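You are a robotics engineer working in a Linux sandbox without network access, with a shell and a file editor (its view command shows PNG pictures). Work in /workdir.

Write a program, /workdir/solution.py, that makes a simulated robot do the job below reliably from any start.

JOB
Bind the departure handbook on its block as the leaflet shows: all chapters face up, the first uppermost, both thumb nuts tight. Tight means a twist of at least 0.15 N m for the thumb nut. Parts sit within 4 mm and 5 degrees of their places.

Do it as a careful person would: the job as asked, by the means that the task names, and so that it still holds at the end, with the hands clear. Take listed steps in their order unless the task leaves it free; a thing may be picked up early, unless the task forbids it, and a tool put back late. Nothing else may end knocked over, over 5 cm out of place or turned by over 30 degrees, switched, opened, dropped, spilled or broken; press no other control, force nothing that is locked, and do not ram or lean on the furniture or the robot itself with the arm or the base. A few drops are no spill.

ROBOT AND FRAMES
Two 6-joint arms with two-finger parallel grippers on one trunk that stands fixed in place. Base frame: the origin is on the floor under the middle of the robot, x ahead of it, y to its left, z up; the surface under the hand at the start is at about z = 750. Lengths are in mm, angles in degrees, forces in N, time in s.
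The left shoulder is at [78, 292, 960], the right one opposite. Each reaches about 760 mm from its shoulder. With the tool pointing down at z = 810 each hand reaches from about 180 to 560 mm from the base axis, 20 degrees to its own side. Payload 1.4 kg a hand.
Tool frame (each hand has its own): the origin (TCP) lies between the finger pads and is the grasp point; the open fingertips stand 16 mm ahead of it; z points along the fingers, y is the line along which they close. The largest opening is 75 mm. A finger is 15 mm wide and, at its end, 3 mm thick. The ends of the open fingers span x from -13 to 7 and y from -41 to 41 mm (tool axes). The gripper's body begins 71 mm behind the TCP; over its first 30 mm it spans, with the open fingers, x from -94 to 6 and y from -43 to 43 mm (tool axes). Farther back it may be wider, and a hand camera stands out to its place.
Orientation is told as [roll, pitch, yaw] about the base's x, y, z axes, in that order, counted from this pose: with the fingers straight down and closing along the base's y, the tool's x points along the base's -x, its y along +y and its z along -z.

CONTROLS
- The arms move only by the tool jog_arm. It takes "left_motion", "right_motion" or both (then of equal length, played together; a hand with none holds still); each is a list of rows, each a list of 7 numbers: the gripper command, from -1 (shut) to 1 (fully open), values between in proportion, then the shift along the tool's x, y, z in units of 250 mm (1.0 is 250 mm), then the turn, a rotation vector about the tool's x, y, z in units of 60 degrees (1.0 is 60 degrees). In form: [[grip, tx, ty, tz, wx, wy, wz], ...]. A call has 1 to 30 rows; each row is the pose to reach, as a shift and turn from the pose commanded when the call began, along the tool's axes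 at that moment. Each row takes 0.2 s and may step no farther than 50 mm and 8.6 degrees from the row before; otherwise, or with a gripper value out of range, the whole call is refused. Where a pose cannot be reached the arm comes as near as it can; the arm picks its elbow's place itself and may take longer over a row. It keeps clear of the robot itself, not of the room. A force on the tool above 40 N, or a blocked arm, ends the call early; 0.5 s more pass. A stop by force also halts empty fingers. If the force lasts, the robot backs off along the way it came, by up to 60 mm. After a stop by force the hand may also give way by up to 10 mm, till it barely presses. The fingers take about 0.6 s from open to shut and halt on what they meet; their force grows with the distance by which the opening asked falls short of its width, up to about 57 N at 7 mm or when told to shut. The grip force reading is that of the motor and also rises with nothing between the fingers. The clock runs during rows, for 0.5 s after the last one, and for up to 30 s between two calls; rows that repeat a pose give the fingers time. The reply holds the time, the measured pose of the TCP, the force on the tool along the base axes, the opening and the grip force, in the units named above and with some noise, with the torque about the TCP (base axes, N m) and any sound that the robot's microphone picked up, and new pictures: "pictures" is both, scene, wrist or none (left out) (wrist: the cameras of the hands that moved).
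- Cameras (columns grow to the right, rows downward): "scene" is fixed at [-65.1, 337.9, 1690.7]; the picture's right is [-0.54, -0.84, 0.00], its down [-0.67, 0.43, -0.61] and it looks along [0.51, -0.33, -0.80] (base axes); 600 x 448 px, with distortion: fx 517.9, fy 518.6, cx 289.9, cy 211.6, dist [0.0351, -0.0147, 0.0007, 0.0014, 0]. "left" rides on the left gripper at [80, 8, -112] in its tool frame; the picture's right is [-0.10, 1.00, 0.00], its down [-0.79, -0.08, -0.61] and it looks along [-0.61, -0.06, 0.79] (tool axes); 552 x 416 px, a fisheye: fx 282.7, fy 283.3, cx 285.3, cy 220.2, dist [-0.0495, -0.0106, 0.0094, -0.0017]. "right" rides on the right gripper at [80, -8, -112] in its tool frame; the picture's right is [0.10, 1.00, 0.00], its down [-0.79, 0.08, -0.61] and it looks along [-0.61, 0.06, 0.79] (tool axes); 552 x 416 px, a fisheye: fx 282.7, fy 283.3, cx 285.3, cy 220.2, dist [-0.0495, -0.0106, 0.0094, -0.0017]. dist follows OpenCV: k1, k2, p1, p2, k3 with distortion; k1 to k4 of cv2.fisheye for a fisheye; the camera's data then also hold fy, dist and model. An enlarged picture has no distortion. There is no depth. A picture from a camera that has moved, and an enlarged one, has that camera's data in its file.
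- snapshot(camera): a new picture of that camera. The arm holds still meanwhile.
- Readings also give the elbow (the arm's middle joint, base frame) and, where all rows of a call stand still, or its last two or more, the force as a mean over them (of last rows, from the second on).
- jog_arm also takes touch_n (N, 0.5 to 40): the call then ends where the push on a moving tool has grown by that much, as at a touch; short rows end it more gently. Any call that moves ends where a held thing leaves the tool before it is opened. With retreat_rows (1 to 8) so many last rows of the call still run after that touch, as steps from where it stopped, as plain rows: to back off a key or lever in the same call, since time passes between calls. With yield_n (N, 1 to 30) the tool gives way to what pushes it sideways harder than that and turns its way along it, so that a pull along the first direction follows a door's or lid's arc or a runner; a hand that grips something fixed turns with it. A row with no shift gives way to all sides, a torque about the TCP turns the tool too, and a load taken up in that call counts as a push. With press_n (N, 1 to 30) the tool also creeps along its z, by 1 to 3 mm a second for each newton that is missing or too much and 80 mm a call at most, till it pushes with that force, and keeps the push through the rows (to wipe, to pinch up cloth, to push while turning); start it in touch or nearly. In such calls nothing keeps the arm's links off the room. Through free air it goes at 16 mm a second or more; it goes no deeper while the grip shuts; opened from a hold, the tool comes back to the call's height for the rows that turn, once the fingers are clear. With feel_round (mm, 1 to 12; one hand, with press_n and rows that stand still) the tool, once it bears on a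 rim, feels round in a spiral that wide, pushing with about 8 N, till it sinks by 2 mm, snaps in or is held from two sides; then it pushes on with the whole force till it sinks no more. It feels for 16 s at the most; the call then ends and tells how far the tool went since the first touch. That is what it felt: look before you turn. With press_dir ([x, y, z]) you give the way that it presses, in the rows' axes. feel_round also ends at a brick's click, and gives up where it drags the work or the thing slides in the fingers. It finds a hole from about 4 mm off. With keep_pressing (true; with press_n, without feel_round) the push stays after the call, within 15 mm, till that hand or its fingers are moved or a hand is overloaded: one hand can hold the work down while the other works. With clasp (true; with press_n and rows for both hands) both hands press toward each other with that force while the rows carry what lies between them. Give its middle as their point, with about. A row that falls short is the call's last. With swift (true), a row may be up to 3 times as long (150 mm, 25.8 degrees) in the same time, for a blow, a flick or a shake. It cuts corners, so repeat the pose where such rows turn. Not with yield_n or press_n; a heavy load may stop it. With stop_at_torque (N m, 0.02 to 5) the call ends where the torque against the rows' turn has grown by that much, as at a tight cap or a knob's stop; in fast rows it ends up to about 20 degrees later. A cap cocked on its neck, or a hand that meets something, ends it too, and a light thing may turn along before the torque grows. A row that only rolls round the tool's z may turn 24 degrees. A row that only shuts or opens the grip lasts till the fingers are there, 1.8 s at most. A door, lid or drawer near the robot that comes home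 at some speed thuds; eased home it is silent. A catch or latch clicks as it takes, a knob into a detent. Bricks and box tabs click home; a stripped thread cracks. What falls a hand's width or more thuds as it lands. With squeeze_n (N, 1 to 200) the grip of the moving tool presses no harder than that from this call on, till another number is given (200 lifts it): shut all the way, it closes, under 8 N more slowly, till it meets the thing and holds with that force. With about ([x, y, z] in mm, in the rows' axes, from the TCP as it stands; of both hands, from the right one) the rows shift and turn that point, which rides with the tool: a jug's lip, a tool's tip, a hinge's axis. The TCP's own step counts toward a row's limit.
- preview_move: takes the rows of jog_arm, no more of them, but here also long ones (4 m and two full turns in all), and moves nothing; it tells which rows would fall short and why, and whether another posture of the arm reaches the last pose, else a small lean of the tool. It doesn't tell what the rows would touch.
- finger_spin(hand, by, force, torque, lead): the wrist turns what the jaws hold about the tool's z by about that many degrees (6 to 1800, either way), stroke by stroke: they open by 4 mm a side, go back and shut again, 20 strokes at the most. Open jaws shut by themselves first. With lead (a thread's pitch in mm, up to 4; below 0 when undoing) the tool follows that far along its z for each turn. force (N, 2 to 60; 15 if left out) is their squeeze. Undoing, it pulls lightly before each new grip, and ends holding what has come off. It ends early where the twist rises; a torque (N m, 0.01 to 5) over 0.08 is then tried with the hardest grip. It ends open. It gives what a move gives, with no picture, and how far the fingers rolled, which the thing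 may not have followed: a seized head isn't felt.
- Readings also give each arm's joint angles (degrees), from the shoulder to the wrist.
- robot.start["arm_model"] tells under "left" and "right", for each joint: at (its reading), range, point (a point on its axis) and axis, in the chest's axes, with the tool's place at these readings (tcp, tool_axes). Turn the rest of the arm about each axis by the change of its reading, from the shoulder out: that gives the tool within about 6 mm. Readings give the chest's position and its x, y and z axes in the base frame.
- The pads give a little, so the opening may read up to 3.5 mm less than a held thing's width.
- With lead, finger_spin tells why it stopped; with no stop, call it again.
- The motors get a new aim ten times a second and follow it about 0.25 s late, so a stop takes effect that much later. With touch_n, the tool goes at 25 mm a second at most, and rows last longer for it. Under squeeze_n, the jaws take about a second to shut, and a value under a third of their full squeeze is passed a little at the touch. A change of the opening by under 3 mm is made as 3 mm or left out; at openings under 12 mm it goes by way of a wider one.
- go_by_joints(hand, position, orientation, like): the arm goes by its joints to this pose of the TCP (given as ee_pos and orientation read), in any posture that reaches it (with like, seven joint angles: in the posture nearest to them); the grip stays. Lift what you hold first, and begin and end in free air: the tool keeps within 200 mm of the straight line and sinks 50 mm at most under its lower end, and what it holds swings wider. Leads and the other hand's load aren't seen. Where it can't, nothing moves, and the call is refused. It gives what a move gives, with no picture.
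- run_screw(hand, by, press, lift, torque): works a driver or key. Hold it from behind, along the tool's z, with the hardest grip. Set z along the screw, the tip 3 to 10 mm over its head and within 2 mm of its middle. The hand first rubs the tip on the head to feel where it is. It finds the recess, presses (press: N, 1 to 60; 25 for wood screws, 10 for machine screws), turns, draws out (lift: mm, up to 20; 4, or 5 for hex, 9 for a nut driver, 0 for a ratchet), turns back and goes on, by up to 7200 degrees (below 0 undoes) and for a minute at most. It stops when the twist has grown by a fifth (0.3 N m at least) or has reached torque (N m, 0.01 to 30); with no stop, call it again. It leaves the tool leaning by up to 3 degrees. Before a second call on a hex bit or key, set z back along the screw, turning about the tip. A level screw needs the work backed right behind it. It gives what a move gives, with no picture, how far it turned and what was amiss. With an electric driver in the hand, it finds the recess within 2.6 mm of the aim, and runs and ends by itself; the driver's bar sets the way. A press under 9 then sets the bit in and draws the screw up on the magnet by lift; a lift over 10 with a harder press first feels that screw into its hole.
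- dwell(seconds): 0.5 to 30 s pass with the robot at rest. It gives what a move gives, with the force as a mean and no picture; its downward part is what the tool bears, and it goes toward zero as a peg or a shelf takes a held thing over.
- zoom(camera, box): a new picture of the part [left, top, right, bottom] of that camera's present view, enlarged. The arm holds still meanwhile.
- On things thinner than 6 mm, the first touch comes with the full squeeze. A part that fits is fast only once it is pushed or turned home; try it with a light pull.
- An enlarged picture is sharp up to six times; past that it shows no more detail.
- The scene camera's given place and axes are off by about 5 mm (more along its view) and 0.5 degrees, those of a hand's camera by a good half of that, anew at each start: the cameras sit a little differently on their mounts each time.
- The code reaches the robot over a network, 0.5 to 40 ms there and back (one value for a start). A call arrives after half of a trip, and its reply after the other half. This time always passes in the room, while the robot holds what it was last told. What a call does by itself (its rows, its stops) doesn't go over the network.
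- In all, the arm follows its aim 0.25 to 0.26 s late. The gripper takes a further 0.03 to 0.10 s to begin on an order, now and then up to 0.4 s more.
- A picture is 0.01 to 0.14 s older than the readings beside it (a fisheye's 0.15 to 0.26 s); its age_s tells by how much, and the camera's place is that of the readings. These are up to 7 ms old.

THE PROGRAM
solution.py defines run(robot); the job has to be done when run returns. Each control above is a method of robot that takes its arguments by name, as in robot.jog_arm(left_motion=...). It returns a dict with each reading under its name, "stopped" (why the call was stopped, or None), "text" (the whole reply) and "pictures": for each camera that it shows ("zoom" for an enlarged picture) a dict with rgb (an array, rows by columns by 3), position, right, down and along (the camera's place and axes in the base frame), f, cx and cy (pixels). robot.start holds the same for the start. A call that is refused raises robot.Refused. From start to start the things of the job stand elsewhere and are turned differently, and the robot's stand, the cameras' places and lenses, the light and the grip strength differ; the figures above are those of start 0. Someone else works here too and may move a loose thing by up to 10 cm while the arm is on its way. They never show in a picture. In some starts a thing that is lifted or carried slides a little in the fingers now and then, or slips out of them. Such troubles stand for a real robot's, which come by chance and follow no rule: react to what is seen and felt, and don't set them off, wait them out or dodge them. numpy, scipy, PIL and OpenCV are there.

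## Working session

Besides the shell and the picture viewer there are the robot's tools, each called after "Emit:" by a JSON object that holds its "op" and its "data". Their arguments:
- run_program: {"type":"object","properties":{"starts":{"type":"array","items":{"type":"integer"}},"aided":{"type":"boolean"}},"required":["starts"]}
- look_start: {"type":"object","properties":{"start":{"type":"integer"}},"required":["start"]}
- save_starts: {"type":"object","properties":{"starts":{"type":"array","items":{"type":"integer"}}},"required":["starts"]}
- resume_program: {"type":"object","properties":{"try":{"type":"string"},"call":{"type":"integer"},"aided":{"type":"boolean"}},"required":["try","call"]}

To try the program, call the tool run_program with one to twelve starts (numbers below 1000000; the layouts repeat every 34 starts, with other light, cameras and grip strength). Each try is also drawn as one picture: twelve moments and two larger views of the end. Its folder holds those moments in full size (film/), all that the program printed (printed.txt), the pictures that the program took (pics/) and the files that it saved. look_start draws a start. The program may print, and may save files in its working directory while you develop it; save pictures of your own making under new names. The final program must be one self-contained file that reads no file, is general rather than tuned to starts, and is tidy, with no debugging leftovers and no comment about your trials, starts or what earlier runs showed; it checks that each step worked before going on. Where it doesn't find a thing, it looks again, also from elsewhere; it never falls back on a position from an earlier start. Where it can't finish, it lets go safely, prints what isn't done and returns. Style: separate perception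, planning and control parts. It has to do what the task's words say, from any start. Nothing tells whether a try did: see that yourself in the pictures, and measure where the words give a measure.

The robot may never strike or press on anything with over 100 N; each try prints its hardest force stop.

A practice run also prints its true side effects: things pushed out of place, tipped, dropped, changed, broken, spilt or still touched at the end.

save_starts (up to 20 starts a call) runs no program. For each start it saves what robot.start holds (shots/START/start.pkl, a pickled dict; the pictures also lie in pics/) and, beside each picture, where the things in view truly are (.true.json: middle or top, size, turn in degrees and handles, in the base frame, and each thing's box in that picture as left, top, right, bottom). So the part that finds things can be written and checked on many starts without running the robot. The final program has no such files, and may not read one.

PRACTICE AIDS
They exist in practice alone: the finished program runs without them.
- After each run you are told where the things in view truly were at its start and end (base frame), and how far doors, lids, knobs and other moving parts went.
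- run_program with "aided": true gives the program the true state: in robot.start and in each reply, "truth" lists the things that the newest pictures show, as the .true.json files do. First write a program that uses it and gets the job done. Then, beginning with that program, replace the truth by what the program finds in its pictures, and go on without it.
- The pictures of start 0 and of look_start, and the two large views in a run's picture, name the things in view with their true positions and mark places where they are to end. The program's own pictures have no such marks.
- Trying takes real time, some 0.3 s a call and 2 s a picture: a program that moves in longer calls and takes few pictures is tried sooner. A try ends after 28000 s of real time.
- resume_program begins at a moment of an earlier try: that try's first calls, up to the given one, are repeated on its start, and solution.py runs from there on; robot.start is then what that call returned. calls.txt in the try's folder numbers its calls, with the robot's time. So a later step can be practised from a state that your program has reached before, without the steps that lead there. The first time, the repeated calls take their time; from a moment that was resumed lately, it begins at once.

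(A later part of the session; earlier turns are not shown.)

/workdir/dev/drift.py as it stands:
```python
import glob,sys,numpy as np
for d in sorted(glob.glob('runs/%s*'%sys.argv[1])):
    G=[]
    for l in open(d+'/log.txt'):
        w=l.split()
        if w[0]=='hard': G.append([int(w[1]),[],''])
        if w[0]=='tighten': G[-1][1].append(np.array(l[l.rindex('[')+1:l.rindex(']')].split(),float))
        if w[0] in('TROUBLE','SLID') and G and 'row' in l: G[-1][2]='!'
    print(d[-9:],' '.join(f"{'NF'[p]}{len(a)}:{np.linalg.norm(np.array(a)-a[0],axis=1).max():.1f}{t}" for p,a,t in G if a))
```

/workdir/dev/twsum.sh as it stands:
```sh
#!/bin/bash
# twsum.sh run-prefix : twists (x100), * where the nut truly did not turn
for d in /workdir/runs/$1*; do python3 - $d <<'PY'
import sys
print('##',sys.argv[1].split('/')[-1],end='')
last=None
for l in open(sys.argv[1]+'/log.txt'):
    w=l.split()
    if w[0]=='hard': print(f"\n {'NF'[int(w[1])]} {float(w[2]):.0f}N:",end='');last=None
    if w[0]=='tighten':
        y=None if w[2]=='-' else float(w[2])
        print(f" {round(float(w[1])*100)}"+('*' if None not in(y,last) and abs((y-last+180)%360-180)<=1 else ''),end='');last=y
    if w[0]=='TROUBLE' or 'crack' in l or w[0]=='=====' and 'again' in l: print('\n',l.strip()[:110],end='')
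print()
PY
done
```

Emit:
{"op": "run_program", "data": {"starts": [168,167,169,154,155,140,141,142,145,150,160,162], "aided": true}}

```text
start 168: the program ran to its end; ended at 1219 s after 704 calls; force stops 0; side effects: none; picture: runs/048_start168/film.png
truly, at the start (base frame, mm): daily life chapter middle [429.0, -289.0, 835.0], turned 131.0 degrees; enrolment chapter middle [431.0, -169.0, 835.0], turned 120.0 degrees; insurance chapter middle [428.0, -348.0, 835.0], turned 106.0 degrees; bank chapter middle [430.0, -229.0, 835.0], turned 89.0 degrees; housing chapter middle [432.0, -139.0, 835.0], turned 72.0 degrees; flight chapter middle [429.0, -319.0, 835.0], turned 58.0 degrees; visa chapter middle [431.0, -199.0, 835.0], turned 47.0 degrees; front cover middle [430.0, -259.0, 830.0], turned 89.0 degrees; clamping strip middle [491.0, 361.0, 772.0], turned -123.0 degrees; thumb nut middle [387.0, 385.0, 762.0], turned -32.0 degrees; thumb nut middle [563.0, 419.0, 762.0], turned -108.0 degrees; back cover middle [458.0, 169.0, 835.0], turned -90.0 degrees; binding block middle [458.0, 170.0, 782.0], turned -90.0 degrees; chapter sorter middle [430.0, -244.0, 778.0], turned -91.0 degrees; fastener board middle [505.0, 382.0, 760.0], turned -123.0 degrees
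truly, at the end (base frame, mm): daily life chapter middle [456.0, 164.0, 815.0], turned -91.0 degrees; enrolment chapter middle [456.0, 164.0, 819.0], turned -91.0 degrees; insurance chapter middle [456.0, 164.0, 823.0], turned -91.0 degrees; bank chapter middle [457.0, 164.0, 827.0], turned -91.0 degrees; housing chapter middle [456.0, 164.0, 831.0], turned -91.0 degrees; flight chapter middle [456.0, 164.0, 835.0], turned -91.0 degrees; visa chapter middle [456.0, 164.0, 839.0], turned -91.0 degrees; front cover middle [456.0, 169.0, 842.0], turned -92.0 degrees; clamping strip middle [458.0, 231.0, 846.0], turned -91.0 degrees; thumb nut middle [498.0, 231.0, 855.0], turned -176.0 degrees; thumb nut middle [418.0, 231.0, 855.0], turned 175.0 degrees; back cover middle [458.0, 169.0, 835.0], turned -90.0 degrees; binding block middle [458.0, 170.0, 782.0], turned -90.0 degrees; chapter sorter middle [430.0, -244.0, 778.0], turned -91.0 degrees; fastener board middle [505.0, 381.0, 760.0], turned -122.0 degrees
The handbook is bound.

start 167: the program ran to its end; ended at 1214 s after 717 calls; force stops 0; side effects: none; picture: runs/048_start167/film.png
truly, at the start (base frame, mm): daily life chapter middle [519.0, -244.0, 835.0], turned 131.0 degrees; enrolment chapter middle [520.0, -124.0, 835.0], turned 120.0 degrees; insurance chapter middle [518.0, -304.0, 835.0], turned 106.0 degrees; bank chapter middle [519.0, -184.0, 835.0], turned 90.0 degrees; housing chapter middle [520.0, -94.0, 835.0], turned 73.0 degrees; flight chapter middle [519.0, -274.0, 835.0], turned 59.0 degrees; visa chapter middle [520.0, -154.0, 835.0], turned 48.0 degrees; front cover middle [519.0, -214.0, 830.0], turned 90.0 degrees; clamping strip middle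 [502.0, 431.0, 772.0], turned -73.0 degrees; thumb nut middle [471.0, 342.0, 757.0], turned -113.0 degrees; thumb nut middle [424.0, 342.0, 757.0], turned 12.0 degrees; back cover middle [508.0, 219.0, 835.0], turned -90.0 degrees; binding block middle [508.0, 220.0, 782.0], turned -90.0 degrees; chapter sorter middle [519.0, -200.0, 778.0], turned -90.0 degrees
truly, at the end (base frame, mm): daily life chapter middle [506.0, 213.0, 815.0], turned -91.0 degrees; enrolment chapter middle [506.0, 214.0, 819.0], turned -91.0 degrees; insurance chapter middle [506.0, 214.0, 823.0], turned -91.0 degrees; bank chapter middle [506.0, 214.0, 827.0], turned -91.0 degrees; housing chapter middle [506.0, 214.0, 831.0], turned -91.0 degrees; flight chapter middle [507.0, 214.0, 835.0], turned -91.0 degrees; visa chapter middle [506.0, 214.0, 839.0], turned -91.0 degrees; front cover middle [507.0, 219.0, 842.0], turned -91.0 degrees; clamping strip middle [509.0, 280.0, 846.0], turned -90.0 degrees; thumb nut middle [469.0, 281.0, 855.0], turned -178.0 degrees; thumb nut middle [549.0, 280.0, 855.0], turned -99.0 degrees; back cover middle [508.0, 219.0, 835.0], turned -91.0 degrees; binding block middle [508.0, 220.0, 782.0], turned -90.0 degrees; chapter sorter middle [519.0, -200.0, 778.0], turned -90.0 degrees; fastener board middle [495.0, 455.0, 760.0], turned -73.0 degrees
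The handbook is bound.

start 169: the program ran to its end; ended at 1314 s after 767 calls; force stops 0; side effects: none; picture: runs/048_start169/film.png
truly, at the start (base frame, mm): daily life chapter middle [529.0, -338.0, 835.0], turned 142.0 degrees; enrolment chapter middle [509.0, -220.0, 835.0], turned 131.0 degrees; insurance chapter middle [540.0, -397.0, 835.0], turned 116.0 degrees; bank chapter middle [519.0, -279.0, 835.0], turned 100.0 degrees; housing chapter middle [504.0, -190.0, 835.0], turned 83.0 degrees; flight chapter middle [535.0, -368.0, 835.0], turned 69.0 degrees; visa chapter middle [514.0, -249.0, 835.0], turned 58.0 degrees; front cover middle [524.0, -308.0, 830.0], turned 100.0 degrees; clamping strip middle [549.0, 292.0, 772.0], turned -101.0 degrees; thumb nut middle [549.0, 332.0, 765.0], turned 7.0 degrees; thumb nut middle [623.0, 367.0, 762.0], turned -78.0 degrees; fastener board middle [554.0, 317.0, 760.0], turned -101.0 degrees; chapter sorter middle [522.0, -294.0, 778.0], turned -80.0 degrees; back cover middle [508.0, 119.0, 835.0], turned -90.0 degrees
truly, at the end (base frame, mm): daily life chapter middle [506.0, 113.0, 815.0], turned -91.0 degrees; enrolment chapter middle [506.0, 113.0, 819.0], turned -91.0 degrees; insurance chapter middle [506.0, 113.0, 823.0], turned -91.0 degrees; bank chapter middle [506.0, 114.0, 827.0], turned -91.0 degrees; housing chapter middle [506.0, 114.0, 831.0], turned -91.0 degrees; flight chapter middle [506.0, 114.0, 835.0], turned -91.0 degrees; visa chapter middle [506.0, 114.0, 839.0], turned -91.0 degrees; front cover middle [506.0, 119.0, 842.0], turned -91.0 degrees; clamping strip middle [508.0, 181.0, 846.0], turned -91.0 degrees; thumb nut middle [468.0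, 181.0, 855.0], turned -70.0 degrees; thumb nut middle [548.0, 180.0, 855.0], turned 60.0 degrees; back cover middle [508.0, 119.0, 835.0], turned -90.0 degrees; binding block middle [508.0, 120.0, 782.0], turned -90.0 degrees; chapter sorter middle [522.0, -294.0, 778.0], turned -80.0 degrees; fastener board middle [554.0, 317.0, 760.0], turned -101.0 degrees
The handbook is bound.

start 154: the program ran to its end; ended at 1469 s after 842 calls; force stops 0; side effects: none; picture: runs/048_start154/film.png
truly, at the start (base frame, mm): daily life chapter middle [490.0, -295.0, 835.0], turned 120.0 degrees; enrolment chapter middle [514.0, -177.0, 835.0], turned 109.0 degrees; insurance chapter middle [478.0, -354.0, 835.0], turned 95.0 degrees; bank chapter middle [502.0, -236.0, 835.0], turned 79.0 degrees; housing chapter middle [520.0, -148.0, 835.0], turned 62.0 degrees; flight chapter middle [484.0, -324.0, 835.0], turned 48.0 degrees; visa chapter middle [508.0, -207.0, 835.0], turned 37.0 degrees; front cover middle [496.0, -265.0, 830.0], turned 79.0 degrees; clamping strip middle [572.0, 355.0, 772.0], turned -62.0 degrees; thumb nut middle [453.0, 350.0, 762.0], turned -50.0 degrees; thumb nut middle [605.0, 416.0, 765.0], turned 24.0 degrees; back cover middle [508.0, 169.0, 835.0], turned -90.0 degrees; binding block middle [508.0, 170.0, 782.0], turned -90.0 degrees; chapter sorter middle [499.0, -251.0, 778.0], turned -101.0 degrees
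truly, at the end (base frame, mm): daily life chapter middle [506.0, 164.0, 815.0], turned -92.0 degrees; enrolment chapter middle [506.0, 164.0, 819.0], turned -91.0 degrees; insurance chapter middle [506.0, 164.0, 823.0], turned -91.0 degrees; bank chapter middle [507.0, 164.0, 827.0], turned -91.0 degrees; housing chapter middle [507.0, 164.0, 831.0], turned -91.0 degrees; flight chapter middle [507.0, 164.0, 835.0], turned -91.0 degrees; visa chapter middle [506.0, 164.0, 839.0], turned -91.0 degrees; front cover middle [507.0, 170.0, 842.0], turned -91.0 degrees; clamping strip middle [509.0, 231.0, 846.0], turned -90.0 degrees; thumb nut middle [469.0, 231.0, 855.0], turned 174.0 degrees; thumb nut middle [549.0, 230.0, 855.0], turned 138.0 degrees; back cover middle [508.0, 169.0, 835.0], turned -91.0 degrees; binding block middle [508.0, 170.0, 782.0], turned -90.0 degrees; chapter sorter middle [499.0, -251.0, 778.0], turned -101.0 degrees; fastener board middle [561.0, 377.0, 760.0], turned -62.0 degrees
Could not screw on the far thumb nut at try 1: the thumb nut is not where it was seen
Could not screw on the far thumb nut at try 2: the thumb nut does not sit square in the fingers
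The handbook is bound.

start 155: the program ran to its end; ended at 1121 s after 649 calls; force stops 0; side effects: none; picture: runs/048_start155/film.png
truly, at the start (base frame, mm): daily life chapter middle [461.0, -344.0, 835.0], turned 142.0 degrees; enrolment chapter middle [439.0, -226.0, 835.0], turned 131.0 degrees; insurance chapter middle [472.0, -403.0, 835.0], turned 117.0 degrees; bank chapter middle [450.0, -285.0, 835.0], turned 100.0 degrees; housing chapter middle [434.0, -196.0, 835.0], turned 84.0 degrees; flight chapter middle [466.0, -373.0, 835.0], turned 70.0 degrees; visa chapter middle [444.0, -255.0, 835.0], turned 59.0 degrees; front cover middle [455.0, -314.0, 830.0], turned 100.0 degrees; clamping strip middle [438.0, 286.0, 772.0], turned -85.0 degrees; thumb nut middle [466.0, 353.0, 765.0], turned -172.0 degrees; thumb nut middle [353.0, 365.0, 763.0], turned -123.0 degrees; back cover middle [408.0, 119.0, 835.0], turned -90.0 degrees; binding block middle [408.0, 120.0, 782.0], turned -90.0 degrees; chapter sorter middle [453.0, -300.0, 778.0], turned -80.0 degrees; fastener board middle [436.0, 311.0, 760.0], turned -85.0 degrees
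truly, at the end (base frame, mm): daily life chapter middle [406.0, 113.0, 815.0], turned -91.0 degrees; enrolment chapter middle [406.0, 113.0, 819.0], turned -91.0 degrees; insurance chapter middle [406.0, 113.0, 823.0], turned -91.0 degrees; bank chapter middle [406.0, 113.0, 827.0], turned -91.0 degrees; housing chapter middle [407.0, 114.0, 831.0], turned -91.0 degrees; flight chapter middle [407.0, 114.0, 835.0], turned -91.0 degrees; visa chapter middle [406.0, 114.0, 839.0], turned -91.0 degrees; front cover middle [406.0, 119.0, 842.0], turned -91.0 degrees; clamping strip middle [409.0, 181.0, 846.0], turned -91.0 degrees; thumb nut middle [368.0, 181.0, 855.0], turned 118.0 degrees; thumb nut middle [448.0, 180.0, 855.0], turned 119.0 degrees; back cover middle [408.0, 119.0, 835.0], turned -90.0 degrees; binding block middle [408.0, 120.0, 782.0], turned -90.0 degrees; chapter sorter middle [453.0, -300.0, 778.0], turned -80.0 degrees; fastener board middle [436.0, 311.0, 760.0], turned -85.0 degrees
The handbook is bound.

start 140: the program ran to its end; ended at 1241 s after 735 calls; force stops 0; side effects: none; picture: runs/048_start140/film.png
truly, at the start (base frame, mm): daily life chapter middle [496.0, -294.0, 835.0], turned 146.0 degrees; enrolment chapter middle [466.0, -178.0, 835.0], turned 135.0 degrees; insurance chapter middle [510.0, -353.0, 835.0], turned 121.0 degrees; bank chapter middle [481.0, -236.0, 835.0], turned 104.0 degrees; housing chapter middle [459.0, -149.0, 835.0], turned 88.0 degrees; flight chapter middle [503.0, -324.0, 835.0], turned 74.0 degrees; visa chapter middle [473.0, -207.0, 835.0], turned 63.0 degrees; front cover middle [488.0, -265.0, 830.0], turned 104.0 degrees; clamping strip middle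 [475.0, 330.0, 772.0], turned -85.0 degrees; thumb nut middle [473.0, 397.0, 765.0], turned -16.0 degrees; thumb nut middle [368.0, 406.0, 763.0], turned 46.0 degrees; back cover middle [458.0, 169.0, 835.0], turned -90.0 degrees; binding block middle [458.0, 170.0, 782.0], turned -90.0 degrees; chapter sorter middle [485.0, -251.0, 778.0], turned -76.0 degrees; fastener board middle [473.0, 354.0, 760.0], turned -85.0 degrees
truly, at the end (base frame, mm): daily life chapter middle [456.0, 164.0, 815.0], turned -91.0 degrees; enrolment chapter middle [456.0, 164.0, 819.0], turned -91.0 degrees; insurance chapter middle [456.0, 164.0, 823.0], turned -91.0 degrees; bank chapter middle [456.0, 164.0, 827.0], turned -91.0 degrees; housing chapter middle [456.0, 164.0, 831.0], turned -91.0 degrees; flight chapter middle [456.0, 164.0, 835.0], turned -91.0 degrees; visa chapter middle [457.0, 163.0, 839.0], turned -90.0 degrees; front cover middle [457.0, 168.0, 842.0], turned -90.0 degrees; clamping strip middle [458.0, 231.0, 846.0], turned -90.0 degrees; thumb nut middle [418.0, 231.0, 855.0], turned -67.0 degrees; thumb nut middle [498.0, 231.0, 855.0], turned -178.0 degrees; back cover middle [458.0, 169.0, 835.0], turned -90.0 degrees; binding block middle [458.0, 170.0, 782.0], turned -90.0 degrees; chapter sorter middle [485.0, -251.0, 778.0], turned -76.0 degrees; fastener board middle [473.0, 354.0, 760.0], turned -85.0 degrees
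Could not put on the visa chapter at try 1: the right arm was stopped: stopped in row 6 (right hand): the held thing left the tool; the commanded pose is now the measured one
Could not put on the clamping strip at try 1: the left arm was stopped: stopped in row 8 (left hand): the held thing left the tool; the commanded pose is now the measured one
The handbook is bound.

start 141: the program ran to its end; ended at 1291 s after 774 calls; force stops 0; side effects: none; picture: runs/048_start141/film.png
truly, at the start (base frame, mm): daily life chapter middle [429.0, -237.0, 835.0], turned 127.0 degrees; enrolment chapter middle [440.0, -118.0, 835.0], turned 116.0 degrees; insurance chapter middle [424.0, -297.0, 835.0], turned 101.0 degrees; bank chapter middle [435.0, -177.0, 835.0], turned 85.0 degrees; housing chapter middle [443.0, -88.0, 835.0], turned 68.0 degrees; flight chapter middle [427.0, -267.0, 835.0], turned 54.0 degrees; visa chapter middle [437.0, -148.0, 835.0], turned 43.0 degrees; front cover middle [432.0, -207.0, 830.0], turned 85.0 degrees; clamping strip middle [404.0, 349.0, 772.0], turned -90.0 degrees; thumb nut middle [513.0, 412.0, 762.0], turned 11.0 degrees; thumb nut middle [406.0, 403.0, 765.0], turned 69.0 degrees; back cover middle [408.0, 219.0, 835.0], turned -90.0 degrees; binding block middle [408.0, 220.0, 782.0], turned -90.0 degrees; chapter sorter middle [433.0, -193.0, 778.0], turned -95.0 degrees; fastener board middle [404.0, 374.0, 760.0], turned -90.0 degrees
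truly, at the end (base frame, mm): daily life chapter middle [406.0, 213.0, 815.0], turned -91.0 degrees; enrolment chapter middle [406.0, 213.0, 819.0], turned -91.0 degrees; insurance chapter middle [407.0, 214.0, 823.0], turned -90.0 degrees; bank chapter middle [406.0, 214.0, 827.0], turned -90.0 degrees; housing chapter middle [405.0, 213.0, 831.0], turned -91.0 degrees; flight chapter middle [406.0, 213.0, 835.0], turned -91.0 degrees; visa chapter middle [406.0, 213.0, 839.0], turned -91.0 degrees; front cover middle [406.0, 218.0, 842.0], turned -91.0 degrees; clamping strip middle [408.0, 280.0, 846.0], turned -91.0 degrees; thumb nut middle [448.0, 280.0, 855.0], turned -41.0 degrees; thumb nut middle [368.0, 280.0, 855.0], turned 21.0 degrees; back cover middle [407.0, 218.0, 835.0], turned -90.0 degrees; binding block middle [408.0, 219.0, 782.0], turned -90.0 degrees; fastener board middle [404.0, 374.0, 760.0], turned -90.0 degrees; chapter sorter middle [433.0, -193.0, 778.0], turned -95.0 degrees
The handbook is bound.

start 142: the program ran to its end; ended at 1331 s after 785 calls; force stops 0; side effects: none; picture: runs/048_start142/film.png
truly, at the start (base frame, mm): daily life chapter middle [492.0, -398.0, 835.0], turned 129.0 degrees; enrolment chapter middle [498.0, -278.0, 835.0], turned 118.0 degrees; insurance chapter middle [489.0, -458.0, 835.0], turned 104.0 degrees; bank chapter middle [495.0, -338.0, 835.0], turned 87.0 degrees; housing chapter middle [499.0, -248.0, 835.0], turned 71.0 degrees; flight chapter middle [491.0, -428.0, 835.0], turned 57.0 degrees; visa chapter middle [496.0, -308.0, 835.0], turned 46.0 degrees; front cover middle [493.0, -368.0, 830.0], turned 87.0 degrees; clamping strip middle [487.0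, 230.0, 772.0], turned -89.0 degrees; thumb nut middle [401.0, 270.0, 765.0], turned -116.0 degrees; thumb nut middle [571.0, 310.0, 765.0], turned -131.0 degrees; back cover middle [458.0, 69.0, 835.0], turned -90.0 degrees; binding block middle [458.0, 70.0, 782.0], turned -90.0 degrees; fastener board middle [487.0, 255.0, 760.0], turned -89.0 degrees; chapter sorter middle [494.0, -354.0, 778.0], turned -93.0 degrees
truly, at the end (base frame, mm): daily life chapter middle [456.0, 64.0, 815.0], turned -91.0 degrees; enrolment chapter middle [456.0, 64.0, 819.0], turned -91.0 degrees; insurance chapter middle [456.0, 64.0, 823.0], turned -91.0 degrees; bank chapter middle [456.0, 64.0, 827.0], turned -91.0 degrees; housing chapter middle [456.0, 64.0, 831.0], turned -91.0 degrees; flight chapter middle [455.0, 64.0, 835.0], turned -91.0 degrees; visa chapter middle [455.0, 64.0, 839.0], turned -91.0 degrees; front cover middle [455.0, 69.0, 842.0], turned -91.0 degrees; clamping strip middle [458.0, 130.0, 846.0], turned -90.0 degrees; thumb nut middle [418.0, 131.0, 855.0], turned 117.0 degrees; thumb nut middle [498.0, 131.0, 855.0], turned 8.0 degrees; back cover middle [457.0, 69.0, 835.0], turned -90.0 degrees; binding block middle [458.0, 70.0, 782.0], turned -90.0 degrees; chapter sorter middle [494.0, -354.0, 778.0], turned -93.0 degrees; fastener board middle [487.0, 255.0, 760.0], turned -89.0 degrees
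Could not put on the flight chapter at try 1: the right arm was stopped: stopped in row 6 (right hand): the held thing left the tool; the commanded pose is now the measured one
The handbook is bound.

start 145: the program ran to its end; ended at 1037 s after 606 calls; force stops 0; side effects: none; picture: runs/048_start145/film.png
truly, at the start (base frame, mm): daily life chapter middle [445.0, -290.0, 835.0], turned 133.0 degrees; enrolment chapter middle [442.0, -170.0, 835.0], turned 122.0 degrees; insurance chapter middle [446.0, -350.0, 835.0], turned 108.0 degrees; bank chapter middle [444.0, -230.0, 835.0], turned 91.0 degrees; housing chapter middle [442.0, -140.0, 835.0], turned 75.0 degrees; flight chapter middle [446.0, -320.0, 835.0], turned 61.0 degrees; visa chapter middle [443.0, -200.0, 835.0], turned 50.0 degrees; front cover middle [444.0, -260.0, 830.0], turned 91.0 degrees; clamping strip middle [408.0, 335.0, 772.0], turned -90.0 degrees; thumb nut middle [366.0, 435.0, 757.0], turned 156.0 degrees; thumb nut middle [306.0, 291.0, 757.0], turned 144.0 degrees; back cover middle [408.0, 169.0, 835.0], turned -90.0 degrees; binding block middle [408.0, 170.0, 782.0], turned -90.0 degrees; chapter sorter middle [444.0, -246.0, 778.0], turned -89.0 degrees; fastener board middle [408.0, 360.0, 760.0], turned -90.0 degrees
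truly, at the end (base frame, mm): daily life chapter middle [407.0, 164.0, 815.0], turned -91.0 degrees; enrolment chapter middle [406.0, 164.0, 819.0], turned -91.0 degrees; insurance chapter middle [406.0, 164.0, 823.0], turned -91.0 degrees; bank chapter middle [406.0, 163.0, 827.0], turned -91.0 degrees; housing chapter middle [406.0, 164.0, 831.0], turned -91.0 degrees; flight chapter middle [406.0, 164.0, 835.0], turned -91.0 degrees; visa chapter middle [406.0, 164.0, 839.0], turned -91.0 degrees; front cover middle [406.0, 169.0, 842.0], turned -91.0 degrees; clamping strip middle [409.0, 231.0, 846.0], turned -91.0 degrees; thumb nut middle [369.0, 231.0, 855.0], turned 55.0 degrees; thumb nut middle [449.0, 230.0, 855.0], turned 36.0 degrees; back cover middle [408.0, 169.0, 835.0], turned -90.0 degrees; binding block middle [408.0, 170.0, 782.0], turned -90.0 degrees; chapter sorter middle [444.0, -246.0, 778.0], turned -89.0 degrees; fastener board middle [408.0, 360.0, 760.0], turned -90.0 degrees
The handbook is bound.

start 150: the program ran to its end; ended at 1037 s after 602 calls; force stops 0; side effects: none; picture: runs/048_start150/film.png
truly, at the start (base frame, mm): daily life chapter middle [478.0, -245.0, 835.0], turned 132.0 degrees; enrolment chapter middle [478.0, -125.0, 835.0], turned 121.0 degrees; insurance chapter middle [478.0, -305.0, 835.0], turned 107.0 degrees; bank chapter middle [478.0, -185.0, 835.0], turned 90.0 degrees; housing chapter middle [478.0, -95.0, 835.0], turned 73.0 degrees; flight chapter middle [478.0, -275.0, 835.0], turned 59.0 degrees; visa chapter middle [478.0, -155.0, 835.0], turned 48.0 degrees; front cover middle [478.0, -215.0, 830.0], turned 90.0 degrees; clamping strip middle [439.0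, 395.0, 772.0], turned -89.0 degrees; thumb nut middle [516.0, 469.0, 765.0], turned 3.0 degrees; back cover middle [458.0, 219.0, 835.0], turned -90.0 degrees; binding block middle [458.0, 220.0, 782.0], turned -90.0 degrees; fastener board middle [439.0, 420.0, 760.0], turned -89.0 degrees; chapter sorter middle [478.0, -200.0, 778.0], turned -90.0 degrees
truly, at the end (base frame, mm): daily life chapter middle [457.0, 214.0, 815.0], turned -91.0 degrees; enrolment chapter middle [457.0, 214.0, 819.0], turned -91.0 degrees; insurance chapter middle [456.0, 214.0, 823.0], turned -91.0 degrees; bank chapter middle [457.0, 214.0, 827.0], turned -91.0 degrees; housing chapter middle [456.0, 214.0, 831.0], turned -91.0 degrees; flight chapter middle [456.0, 214.0, 835.0], turned -91.0 degrees; visa chapter middle [456.0, 214.0, 839.0], turned -91.0 degrees; front cover middle [456.0, 219.0, 842.0], turned -91.0 degrees; clamping strip middle [459.0, 281.0, 846.0], turned -91.0 degrees; thumb nut middle [418.0, 281.0, 855.0], turned -59.0 degrees; thumb nut middle [498.0, 281.0, 855.0], turned -19.0 degrees; back cover middle [458.0, 219.0, 835.0], turned -90.0 degrees; binding block middle [458.0, 220.0, 782.0], turned -90.0 degrees; chapter sorter middle [478.0, -200.0, 778.0], turned -90.0 degrees; fastener board middle [439.0, 420.0, 760.0], turned -89.0 degrees
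The handbook is bound.

start 160: the program ran to its end; ended at 387 s after 282 calls; force stops 0; side effects: none; picture: runs/048_start160/film.png
truly, at the start (base frame, mm): daily life chapter middle [471.0, -344.0, 835.0], turned 125.0 degrees; enrolment chapter middle [485.0, -225.0, 835.0], turned 114.0 degrees; insurance chapter middle [464.0, -403.0, 835.0], turned 100.0 degrees; bank chapter middle [478.0, -284.0, 835.0], turned 83.0 degrees; housing chapter middle [489.0, -195.0, 835.0], turned 66.0 degrees; flight chapter middle [467.0, -374.0, 835.0], turned 52.0 degrees; visa chapter middle [482.0, -254.0, 835.0], turned 41.0 degrees; front cover middle [474.0, -314.0, 830.0], turned 83.0 degrees; clamping strip middle [481.0, 319.0, 772.0], turned -87.0 degrees; thumb nut middle [438.0, 244.0, 757.0], turned 152.0 degrees; thumb nut middle [385.0, 366.0, 765.0], turned -124.0 degrees; back cover middle [458.0, 119.0, 835.0], turned -90.0 degrees; binding block middle [458.0, 120.0, 782.0], turned -90.0 degrees; chapter sorter middle [476.0, -300.0, 778.0], turned -97.0 degrees; fastener board middle [480.0, 344.0, 760.0], turned -87.0 degrees
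truly, at the end (base frame, mm): daily life chapter middle [456.0, 113.0, 815.0], turned -91.0 degrees; enrolment chapter middle [456.0, 113.0, 819.0], turned -91.0 degrees; insurance chapter middle [456.0, 113.0, 823.0], turned -91.0 degrees; bank chapter middle [456.0, 114.0, 827.0], turned -90.0 degrees; housing chapter middle [455.0, 113.0, 831.0], turned -91.0 degrees; flight chapter middle [469.0, -374.0, 835.0], turned -92.0 degrees; visa chapter middle [482.0, -254.0, 835.0], turned -87.0 degrees; front cover middle [475.0, -314.0, 830.0], turned 83.0 degrees; clamping strip middle [481.0, 319.0, 772.0], turned -87.0 degrees; thumb nut middle [438.0, 244.0, 757.0], turned 152.0 degrees; thumb nut middle [385.0, 366.0, 765.0], turned -124.0 degrees; back cover middle [457.0, 118.0, 835.0], turned -90.0 degrees; binding block middle [458.0, 120.0, 782.0], turned -90.0 degrees; chapter sorter middle [476.0, -299.0, 778.0], turned -97.0 degrees; fastener board middle [480.0, 344.0, 760.0], turned -87.0 degrees
Could not put on the housing chapter at try 1: the right arm was stopped: stopped in row 6 (right hand): the held thing left the tool; the commanded pose is now the measured one
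Could not put on the flight chapter at try 1: the flight chapter is not where it was seen
Could not put on the flight chapter at try 2: the flight chapter is not where it was seen
Could not put on the flight chapter at try 3: the fingers missed the flight chapter
Could not put on the flight chapter at try 4: the flight chapter is not where it was seen
Could not put on the flight chapter at try 5: the fingers missed the flight chapter
Not done: put on the flight chapter; put on the visa chapter; put on the front cover; take the right hand away; put on the clamping strip; screw on the near thumb nut; screw on the far thumb nut; tighten the thumb nuts

start 162: the program ran to its end; ended at 1211 s after 711 calls; force stops 0; side effects: none; picture: runs/048_start162/film.png
truly, at the start (base frame, mm): daily life chapter middle [466.0, -238.0, 835.0], turned 138.0 degrees; enrolment chapter middle [454.0, -119.0, 835.0], turned 127.0 degrees; insurance chapter middle [473.0, -298.0, 835.0], turned 113.0 degrees; bank chapter middle [460.0, -179.0, 835.0], turned 96.0 degrees; housing chapter middle [451.0, -89.0, 835.0], turned 79.0 degrees; flight chapter middle [470.0, -268.0, 835.0], turned 65.0 degrees; visa chapter middle [457.0, -149.0, 835.0], turned 54.0 degrees; front cover middle [463.0, -209.0, 830.0], turned 96.0 degrees; clamping strip middle [465.0, 429.0, 772.0], turned -107.0 degrees; thumb nut middle [498.0, 340.0, 757.0], turned -127.0 degrees; thumb nut middle [548.0, 457.0, 765.0], turned 74.0 degrees; back cover middle [458.0, 219.0, 835.0], turned -90.0 degrees; binding block middle [458.0, 220.0, 782.0], turned -90.0 degrees; chapter sorter middle [462.0, -194.0, 778.0], turned -84.0 degrees; fastener board middle [472.0, 453.0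, 760.0], turned -107.0 degrees
truly, at the end (base frame, mm): daily life chapter middle [456.0, 214.0, 815.0], turned -91.0 degrees; enrolment chapter middle [456.0, 213.0, 819.0], turned -91.0 degrees; insurance chapter middle [456.0, 213.0, 823.0], turned -91.0 degrees; bank chapter middle [456.0, 213.0, 827.0], turned -91.0 degrees; housing chapter middle [456.0, 214.0, 831.0], turned -91.0 degrees; flight chapter middle [456.0, 214.0, 835.0], turned -91.0 degrees; visa chapter middle [457.0, 214.0, 839.0], turned -91.0 degrees; front cover middle [456.0, 219.0, 842.0], turned -91.0 degrees; clamping strip middle [458.0, 281.0, 846.0], turned -91.0 degrees; thumb nut middle [418.0, 281.0, 855.0], turned 138.0 degrees; thumb nut middle [498.0, 280.0, 855.0], turned -170.0 degrees; back cover middle [458.0, 219.0, 835.0], turned -90.0 degrees; binding block middle [458.0, 220.0, 782.0], turned -90.0 degrees; chapter sorter middle [462.0, -194.0, 778.0], turned -84.0 degrees; fastener board middle [473.0, 453.0, 760.0], turned -107.0 degrees
The handbook is bound.
```

```bash
cd /workdir; dev/twsum.sh 048 | cut -c1-130; python3 dev/drift.py 048 | cut -c1-220; grep -c "left the tool" runs/048*/log.txt
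```

```text
## 048_start140
 TROUBLE the right arm was stopped: stopped in row 6 (right hand): the held thing left the tool; the commanded 
 TROUBLE the left arm was stopped: stopped in row 8 (left hand): the held thing left the tool; the commanded po
 F 53N: 2 3 2 1 0 -1 4 3 1 -2 2 3 3 0 0
 N 53N: 11 11 11 10 13 12 17 14 14 17 15 20 17 23 20
 F 53N: 3 4 2 1 3 0 6 6 2 7 0 3 3 4 2
 N 54N: 25 22 27 25 24 16* 31 36 37 32 34 41 40 39 40
 F 52N: 4 2 4 3 3 0 -2 1 3 4 2 2 0 0 2
 N 53N: 26 17* 32 36 31 37 42 43 40 56 43* 24*
 F 53N: 5 4 4 -3 -1 1 3 6 5 4 6 5 9 8 8
 F 53N: 10 13 18 11 17 21 23 23 22 28 29 33 36 37 37
 F 53N: 27 21* 29* 39 42 43 43 51 48 50 56 54 51 31* 11*
 N 53N: 9 39* 49* 39* 39* 32*
 F 53N: 49 38* 28* 15* 42* 48* 36* 37* 32*
## 048_start141
 F 52N: 1 6 6 10 7 10 12 11 15 14 16 14 14 17 16
 N 52N: 1 -1 0 5 6 5 3 5 9 10 9 14 14 13 18
 F 51N: 8 11 12 11 17 16 26 28 28 32 30 32 26 24* 18*
 N 51N: 8 10 13 13 18 17 22 23 26 24 16* 26 31 33 33
 F 51N: 16 20 23 25 22 23 28 23* 12* 30 30 34 34 41 37
 N 51N: 14 18 19 22 22 12* 31* 26 28 32 57 34*
 F 51N: 22 18* 28* 34 36 41 47 41* 23* 6*
 N 51N: 20 9* 42* 45* 35* 33* 25*
 F 51N: 35 39* 25* 29* 19* 12* 56* 43*
 F 51N: 34 37* 28* 27* 18* 22* 54* 44* 8*
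 F 51N: 35 33* 29* 30* 18* 16* 51* 40*
 F 51N: 30 35* 25* 26* 21* 22* 54* 43* 27*
 F 52N: 34 38* 27* 28* 21* 12* 47* 45*
 F 51N: 35 35* 30* 25* 22* 17* 57* 41*
 F 50N: 34 35* 26* 26* 20* 16* 52* 44* 5*
## 048_start142
 TROUBLE the right arm was stopped: stopped in row 6 (right hand): the held thing left the tool; the commanded 
 F 51N: 1 2 2 1 1 5 0 3 3 4 4 3 4 2 7
 N 50N: 11 9 10 12 15 14 12 16 19 19 15 17 20 25 24
 F 51N: 1 5 4 2 3 -2 2 4 0 2 -1 0 7 3 2
 N 51N: 7 19 25 27 32 34 33 30 36 34 41 36 40 41 38
 F 51N: 3 -1 -1 2 0 2 4 0 0 -2 4 3 1 6 4
 N 51N: 16 10* 36* 40 43 41 45 40 46 35* 33* 31* 23*
 F 51N: -1 4 7 5 5 4 9 9 11 12 16 13 14 13 21
 F 51N: 11 12 17 17 15 23 21 21 22 27 32 14* 15* 33 34
 F 51N: 26 9* 21* 29 33 37 40 40 44 42 46 47 43 37* 35*
 F 51N: 43 38* 36* 29* 23* 22* 7* 32* 42*
 F 51N: 40 40* 34* 35* 23* 25* 7* 30* 33*
 F 50N: 33 47* 34* 36* 30* 24* 5* 27*
 F 51N: 21 48* 37* 32*
 N 52N: 8 9 23 29* 16* 20* 51* -5*
 F 51N: 14 44* 41* 35* 29*
## 048_start145
 F 60N: 8 15 14 16 10 13 15 15 19 18 18 21 22 23 20
 N 59N: 1 6 3 3 2 3 4 5 9 8 6 15 14 13 15
 F 60N: 13 19 22 27 30 30 33 37 36 40 46 46 46 49 50
 N 59N: 9 6 7 7 13 11 9 16 19 16 22 24 29 34 33
 F 59N: 23 27 29 19 16* 29 28 35 40 39 46 44 54* 40* 42*
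 N 59N: 17 19 19 20 24 25 36 11* 35* 64* 45*
 F 59N: 48 46* 46* 35* 33* 27* 21* 61* 57* 31*
 N 59N: 43 37* 32* 24* 54* 66* 37*
 F 59N: 41 41* 44* 36* 35* 28* 22* 60* 53* 31*
## 048_start150
 F 51N: 5 10 8 11 13 11 12 15 14 17 15 18 20 19 22
 N 50N: 1 2 5 1 4 11 6 7 7 9 13 14 21 17 18
 F 51N: 14 12 12 24 27 32 27 31 34 23* 33* 34 39 40 45
 N 51N: 13 15 15 19 23 23 20 32 35 34 35 42 41 50 46
 F 52N: 22 26 28 33 28 27* 34 36 37 41 43 48 50 51 54
 N 51N: 24 26 28 33 28 23* 35* 36 38 66 46*
 F 51N: 28 30* 38* 45 58* 43*
 N 51N: 20 54* 49* 43* 41* 37*
 F 51N: 35 32* 26* 46* 58* 39*
## 048_start154
 TROUBLE the thumb nut is not where it was seen
 TROUBLE the thumb nut does not sit square in the fingers
 F 52N: 7 4 6 6 6 10 8 13 13 10 8 11 17 13 17
 N 52N: 2 1 4 2 2 0 5 2 6 8 6 8 9 14 16
 F 52N: 6 10 8 11 14 16 23 24 24 28 27 22* 28* 29 27
 N 52N: 2 5 8 12 12 12 19 16 19 23 22 29 29 31 28
 F 52N: 14 18 14 20 21 17 12 12 14 14 11 35 30 33 35
 N 52N: 14 15 18 21 25 24 30 29 31 36 35 39 42 40 33*
 F 52N: 21 22 27 28 29* 55* 56* 32*
 N 52N: 39 38 40 37 37 37* 31* 24* 26* 47 52 54 55 54* 33*
 F 52N: 42 33* 30* 33* 24* 56* 56* 32*
 N 52N: 43 59* 33*
## 048_start155
 F 50N: 3 6 7 8 6 11 9 15 18 17 15 16 17 19 16
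 N 50N: 2 3 5 3 2 0 1 6 3 6 11 8 14 14 11
 F 50N: 13 11 14 22 23 21 26 31 31 30 37 33 35 40 37
 N 50N: 5 5 6 8 9 12 14 15 14 20 23 24 29 28 31
 F 50N: 17 20 22 26 20 25 14* 27 31 32 37 34 48* 39* 40*
 N 50N: 11 13 16 14 20 29* 26* 57* 42* 27*
 F 51N: 48 42* 40* 32* 29* 25* 19* 45* 56* 30*
 N 50N: 47 39* 42* 34* 32* 26* 23* 53* 49* 23*
 F 50N: 38 42* 39* 32* 32* 31* 18* 39* 54* 32*
## 048_start160
 TROUBLE the right arm was stopped: stopped in row 6 (right hand): the held thing left the tool; the commanded 
 TROUBLE the flight chapter is not where it was seen
 TROUBLE the flight chapter is not where it was seen
 TROUBLE the fingers missed the flight chapter
 TROUBLE the flight chapter is not where it was seen
 TROUBLE the fingers missed the flight chapter
## 048_start162
 F 50N: 3 6 1 3 3 2 5 4 1 1 3 4 3 5 1
 N 50N: 8 10 12 8 10 13 10 12 12 12 15 14 18 14 14
 F 50N: -1 0 1 2 4 0 2 1 1 1 2 2 0 6 5
 N 50N: 10 21 21 21 28 21 25 25 28 29 30 31 29 29 32
 F 50N: 3 2 2 3 1 1 1 2 1 0 4 0 2 1 2
 N 50N: 29 9* 29* 30 36 38 34 33 40 40 38 42* 37* 37* 31*
 F 50N: 5 2 0 4 2 4 4 5 6 5 7 4 4 11 11
 N 50N: 35 38* 33* 26* 22* 14* 50* 51* 10*
 F 50N: 5 11 15 17 13 22 21 25 27 29 23 34 32 39 39
 F 50N: 14 39 41 41 42 50 52 50 48 52 55 53 41* 19*
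 N 50N: 39 40* 32* 28* 22* 19* 49* 47* 25*
 F 49N: 36 24* 9* 37* 40* 37* 37* 29* 30* 21*
## 048_start167
 F 50N: 3 5 5 4 10 8 10 11 13 10 11 12 17 15 17
 N 50N: 5 5 4 4 3 2 5 8 7 5 11 15 13 15 19
 F 50N: 8 7 8 13 13 16 19 2 14 20 28 27 30 31 32
 N 50N: 3 12 11 11 14 15 17 19 23 25 26 25 29 28 24*
 F 50N: 20 12 21 19 22 1 22* 30 27 29 34 37 36 32 12
 N 50N: 17 18 22 24 20 27 28 25 36 31 20* 33 64 50* 26*
 F 50N: 15 29 26 28 35 36 40 62* 48* 39*
 N 50N: 54 50* 31* 18* 42* 54* 40* 46* 37*
## 048_start168
 F 50N: 4 4 5 1 3 1 5 3 -1 -1 2 2 4 3 4
 N 50N: 12 7 4 11 15 14 12 12 14 15 18 17 20 21 21
 F 50N: 2 1 4 2 3 4 1 6 2 6 4 0 1 1 2
 N 50N: 21 19 23 20 29 24* 22* 35 36 36 36 41 41 39 37
 F 50N: 3 5 3 5 6 -1 7 3 7 3 3 2 9 3 4
 N 50N: 26 24* 34* 36 41 39 44 43 44 45 49 51 51 54 36*
 F 50N: 7 4 2 4 2 0 6 4 1 1 4 7 10 10 10
 N 50N: 31 59* 42*
 F 50N: 9 9 15 12 12 15 23 27 26 29 28 31 34 18* 31*
 F 50N: 29 24* 20* 32 36 35 37 41 43 49 51 51 46 54 51
 F 50N: 17 20* 50* 48 44* 38* 36* 30*
 N 50N: 32 59* 42*
 F 50N: 40 27* 17* 40* 48 40* 39* 36* 31*
## 048_start169
 F 51N: 5 -1 2 2 2 5 7 21 42 56 9
 N 51N: 11 12 13 10 14 18 13 16 16 20 19 21 27 20 25
 N 51N: 23 27 21 29 35 33 35 35 34 30 36 37 35 41 42
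 N 51N: 39 33* 33* 41 40 46 44 42 45 66* 46*
 F 51N: 1 3 7 -1 4 5 2 6 5 4 7 3 3 1 3
 F 51N: 2 1 3 1 2 5 3 3 3 4 2 2 2 6 2
 F 51N: 0 0 2 2 4 4 4 3 -2 3 3 7 6 11 9
 F 51N: 9 12 12 12 13 15 19 22 22 26 24 23 29 34 35
 F 51N: 30 17* 34* 35 39 38 38 39 44 41 48 45 52 43 45
 F 51N: 19 47* 52 51 53 53 54* 44* 38* 31*
 N 51N: 21 64* 54* 50* 46*
 F 51N: 38 52 53 56 55 43* 20* 32* 54* 61* 49* 44*
_start140 F15:9.3 N15:5.7 F15:7.7 N15:6.1 F15:9.1 N12:4.3 F15:8.5 F15:9.2 F15:8.5 N6:2.4 F9:4.8
_start141 F15:3.7 N15:4.5 F15:4.0 N15:2.0 F15:2.6 N12:2.1 F10:2.1 N7:2.0 F8:2.5 F9:4.8 F8:4.0 F9:1.8 F8:3.6 F8:1.3 F9:4.3
_start142 F15:3.9 N15:2.9 F15:3.3 N15:4.3 F15:4.3 N13:4.0 F15:4.8 F15:4.1 F15:4.5 F9:3.0 F9:4.3 F8:4.8 F4:2.0 N8:6.6 F5:1.7
_start145 F15:3.7 N15:4.3 F15:4.0 N15:3.9 F15:3.9 N11:2.6 F10:3.0 N7:2.2 F10:3.0
_start150 F15:2.1 N15:2.8 F15:2.2 N15:2.3 F15:3.8 N11:3.4 F6:2.3 N6:2.0 F6:1.7
_start154 F15:3.7 N15:3.9 F15:3.9 N15:3.9 F15:3.5 N15:4.7 F8:3.1 N15:3.5 F8:2.6 N3:1.0
_start155 F15:4.1 N15:3.7 F15:4.4 N15:4.3 F15:5.0 N10:3.1 F10:2.8 N10:2.7 F10:2.2
_start160 
_start162 F15:2.8 N15:3.0 F15:3.0 N15:2.2 F15:2.8 N15:1.7 F15:2.7 N9:8.1 F15:2.1 F14:2.3 N9:2.4 F10:1.7
_start167 F15:4.9 N15:3.3 F15:5.3 N15:3.7 F15:5.2 N15:3.0 F10:3.8 N9:3.2
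_start168 F15:5.1 N15:4.3 F15:4.7 N15:5.9 F15:4.7 N15:4.7 F15:5.5 N3:1.2 F15:5.2 F15:5.5 F8:2.3 N3:1.2 F9:3.8
_start169 F11:2.5 N15:3.6 N15:1.7 N11:1.4 F15:2.8 F15:2.0 F15:2.0 F15:2.2 F15:4.2 F10:3.7 N5:1.0 F12:1.5
runs/048_start140/log.txt:4
runs/048_start141/log.txt:3
runs/048_start142/log.txt:5
runs/048_start145/log.txt:0
runs/048_start150/log.txt:0
runs/048_start154/log.txt:0
runs/048_start155/log.txt:0
runs/048_start160/log.txt:2
runs/048_start162/log.txt:0
runs/048_start167/log.txt:0
runs/048_start168/log.txt:0
runs/048_start169/log.txt:0
```

View /workdir/runs/048_start160/film.png

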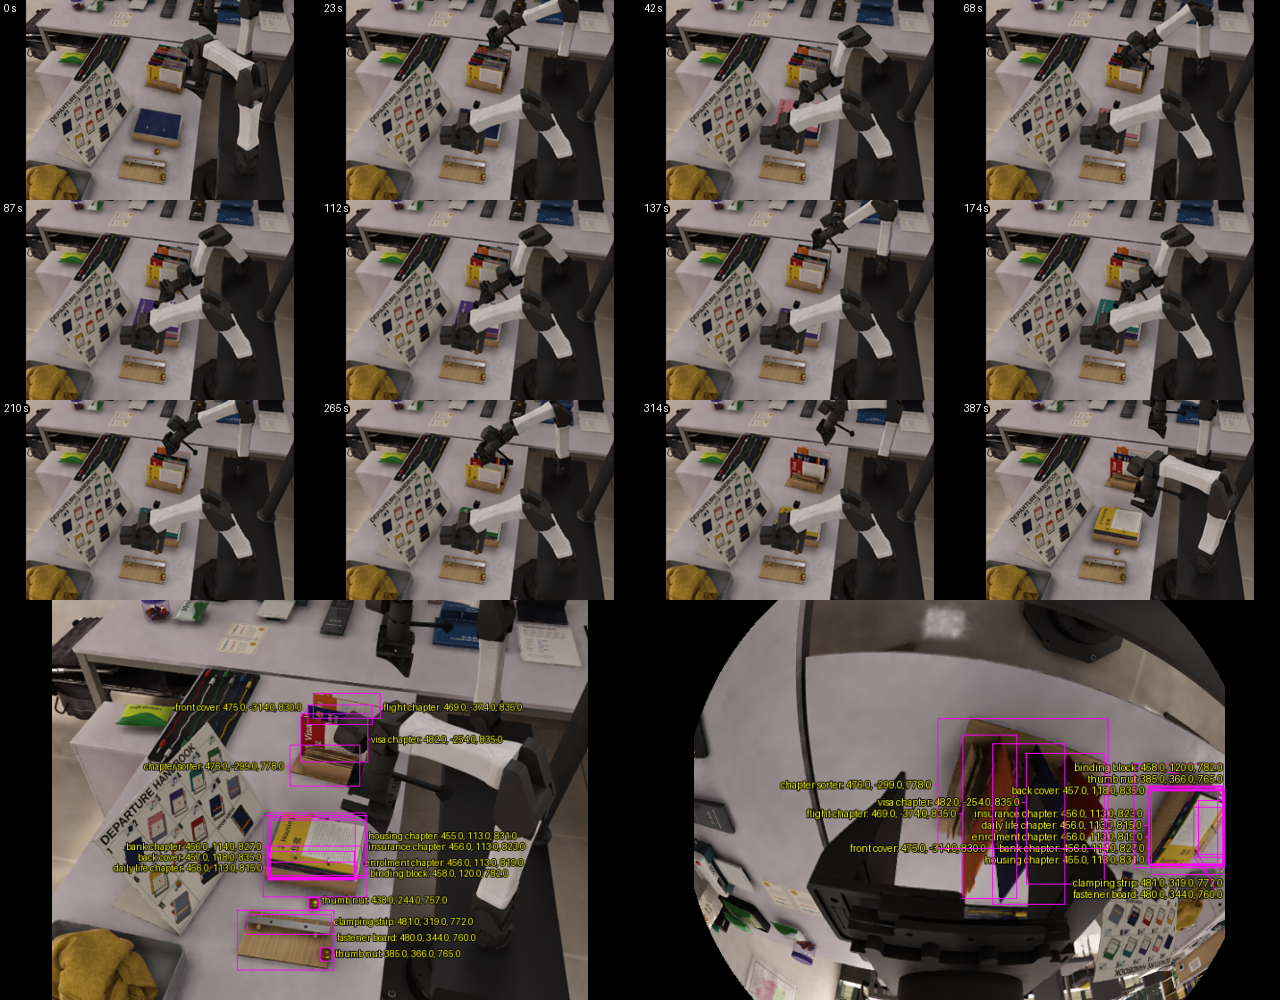

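```bash
cd /workdir && cat > dev/t48.py <<'EOF'
import glob,re,ast,sys,numpy as np
for d in sorted(glob.glob('runs/%s*'%sys.argv[1])):
    S={0:[],1:[]};T={0:[],1:[]};cum={0:None,1:None};last={};W={0:0,1:0}
    def upd(p,y):
        if cum[p] is None: cum[p]=0
        else: cum[p]+=(last[p]-y+40)%360-40
        last[p]=y
    for l in open(d+'/log.txt'):
        w=l.split()
        if w[0]=='hard':hp=int(w[1])
        if re.match(r'stroke \d',l):
            post=int(w[2]);W[post]+=int(w[1])
            n=ast.literal_eval(l[l.index('[('):]) if '[(' in l else []
            if not n: continue
            n=sorted(n)[-1 if post else 0]
            upd(post,n[1]);S[post].append((cum[post],n[0][2],W[post]))
        if w[0]=='tighten' and w[2]!='-':
            upd(hp,float(w[2]));T[hp].append((cum[hp],float(w[1])))
    if not S[0]: continue
    print(d[-9:])
    for p in (0,1):
        a=np.array(S[p]);t=np.array(T[p]);z=a[:,1]+a[:,0]*0.8/360
        z=z[a[:,1]<859];lo,hi=z.max()-.5,z.min()+.5
        z0=(lo+hi)/2
        k=np.flatnonzero(np.convolve(t[:,1],np.ones(5)/5,'same')>0.1)[0]
        print(f"  {'NF'[p]} z_end {z0-cum[p]*0.8/360:.2f} +-{(hi-lo)/2:.2f} turn {cum[p]+a[0,2]:.0f} yaw_end {last[p]:.0f} ramp {cum[p]-t[k,0]:.0f} z:",' '.join(f"{v-850:.0f}" for v in a[:,1]))
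EOF
python3 dev/t48.py 048
```

```text
_start140
  N z_end 854.96 +-0.00 turn 2252 yaw_end -67 ramp 228 z: 9 9 8 8 7 7 6 6 6
  F z_end 854.70 +-0.01 turn 2366 yaw_end -178 ramp 172 z: 9 9 8 8 8 7 7 6
_start141
  N z_end 854.69 +-0.25 turn 2271 yaw_end 20 ramp 173 z: 9 9 8 8 7 7 6 6 5
  F z_end 854.84 +-0.00 turn 2302 yaw_end -41 ramp 260 z: 9 9 8 8 7 7 6 6 6
_start142
  N z_end 854.66 +-0.25 turn 2279 yaw_end 117 ramp 248 z: 9 9 8 8 7 7 6 6 5
  F z_end 854.43 +-0.25 turn 2381 yaw_end 8 ramp 210 z: 9 9 8 8 7 7 6 6
_start145
  N z_end 854.69 +-0.25 turn 2269 yaw_end 55 ramp 175 z: 9 9 8 8 7 7 6 6 5
  F z_end 854.62 +-0.25 turn 2292 yaw_end 36 ramp 269 z: 9 9 8 8 7 7 6 6 5
_start150
  N z_end 854.69 +-0.25 turn 2274 yaw_end -59 ramp 172 z: 9 9 8 8 7 7 6 6 5
  F z_end 854.60 +-0.25 turn 2299 yaw_end -19 ramp 265 z: 9 9 8 8 7 7 6 6 5
_start154
  N z_end 854.74 +-0.01 turn 2346 yaw_end 174 ramp 258 z: 9 9 8 8 8 7 7 6 6
  F z_end 855.08 +-0.24 turn 2291 yaw_end 138 ramp 246 z: 10 10 10 10 9 9 8 8 7 7 6 6
_start155
  N z_end 854.70 +-0.24 turn 2258 yaw_end 117 ramp 164 z: 9 9 8 8 7 7 6 6 5
  F z_end 854.63 +-0.25 turn 2294 yaw_end 119 ramp 230 z: 9 9 8 8 7 7 6 6 5
_start162
  N z_end 854.65 +-0.25 turn 2285 yaw_end 138 ramp 245 z: 9 9 8 8 7 7 6 6 5
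  F z_end 854.37 +-0.25 turn 2413 yaw_end -170 ramp 180 z: 9 9 8 8 7 7 6 6
_start167
  N z_end 855.16 +-0.25 turn 2271 yaw_end -178 ramp 191 z: 10 9 9 8 8 7 7 6 6
  F z_end 855.04 +-0.26 turn 2297 yaw_end -99 ramp 272 z: 10 10 10 10 10 9 9 8 8 7 7 6 6
_start168
  N z_end 854.90 +-0.00 turn 2276 yaw_end 175 ramp 245 z: 9 9 8 8 7 7 6 6 6
  F z_end 854.65 +-0.02 turn 2384 yaw_end -176 ramp 184 z: 9 9 8 8 8 7 7 6
_start169
  N z_end 854.67 +-0.25 turn 2276 yaw_end -70 ramp 243 z: 9 9 8 8 7 7 6 6 5
  F z_end 854.81 +-0.25 turn 2431 yaw_end 60 ramp 602 z: 10 10 10 9 9 9 8 8 7 7 6
```

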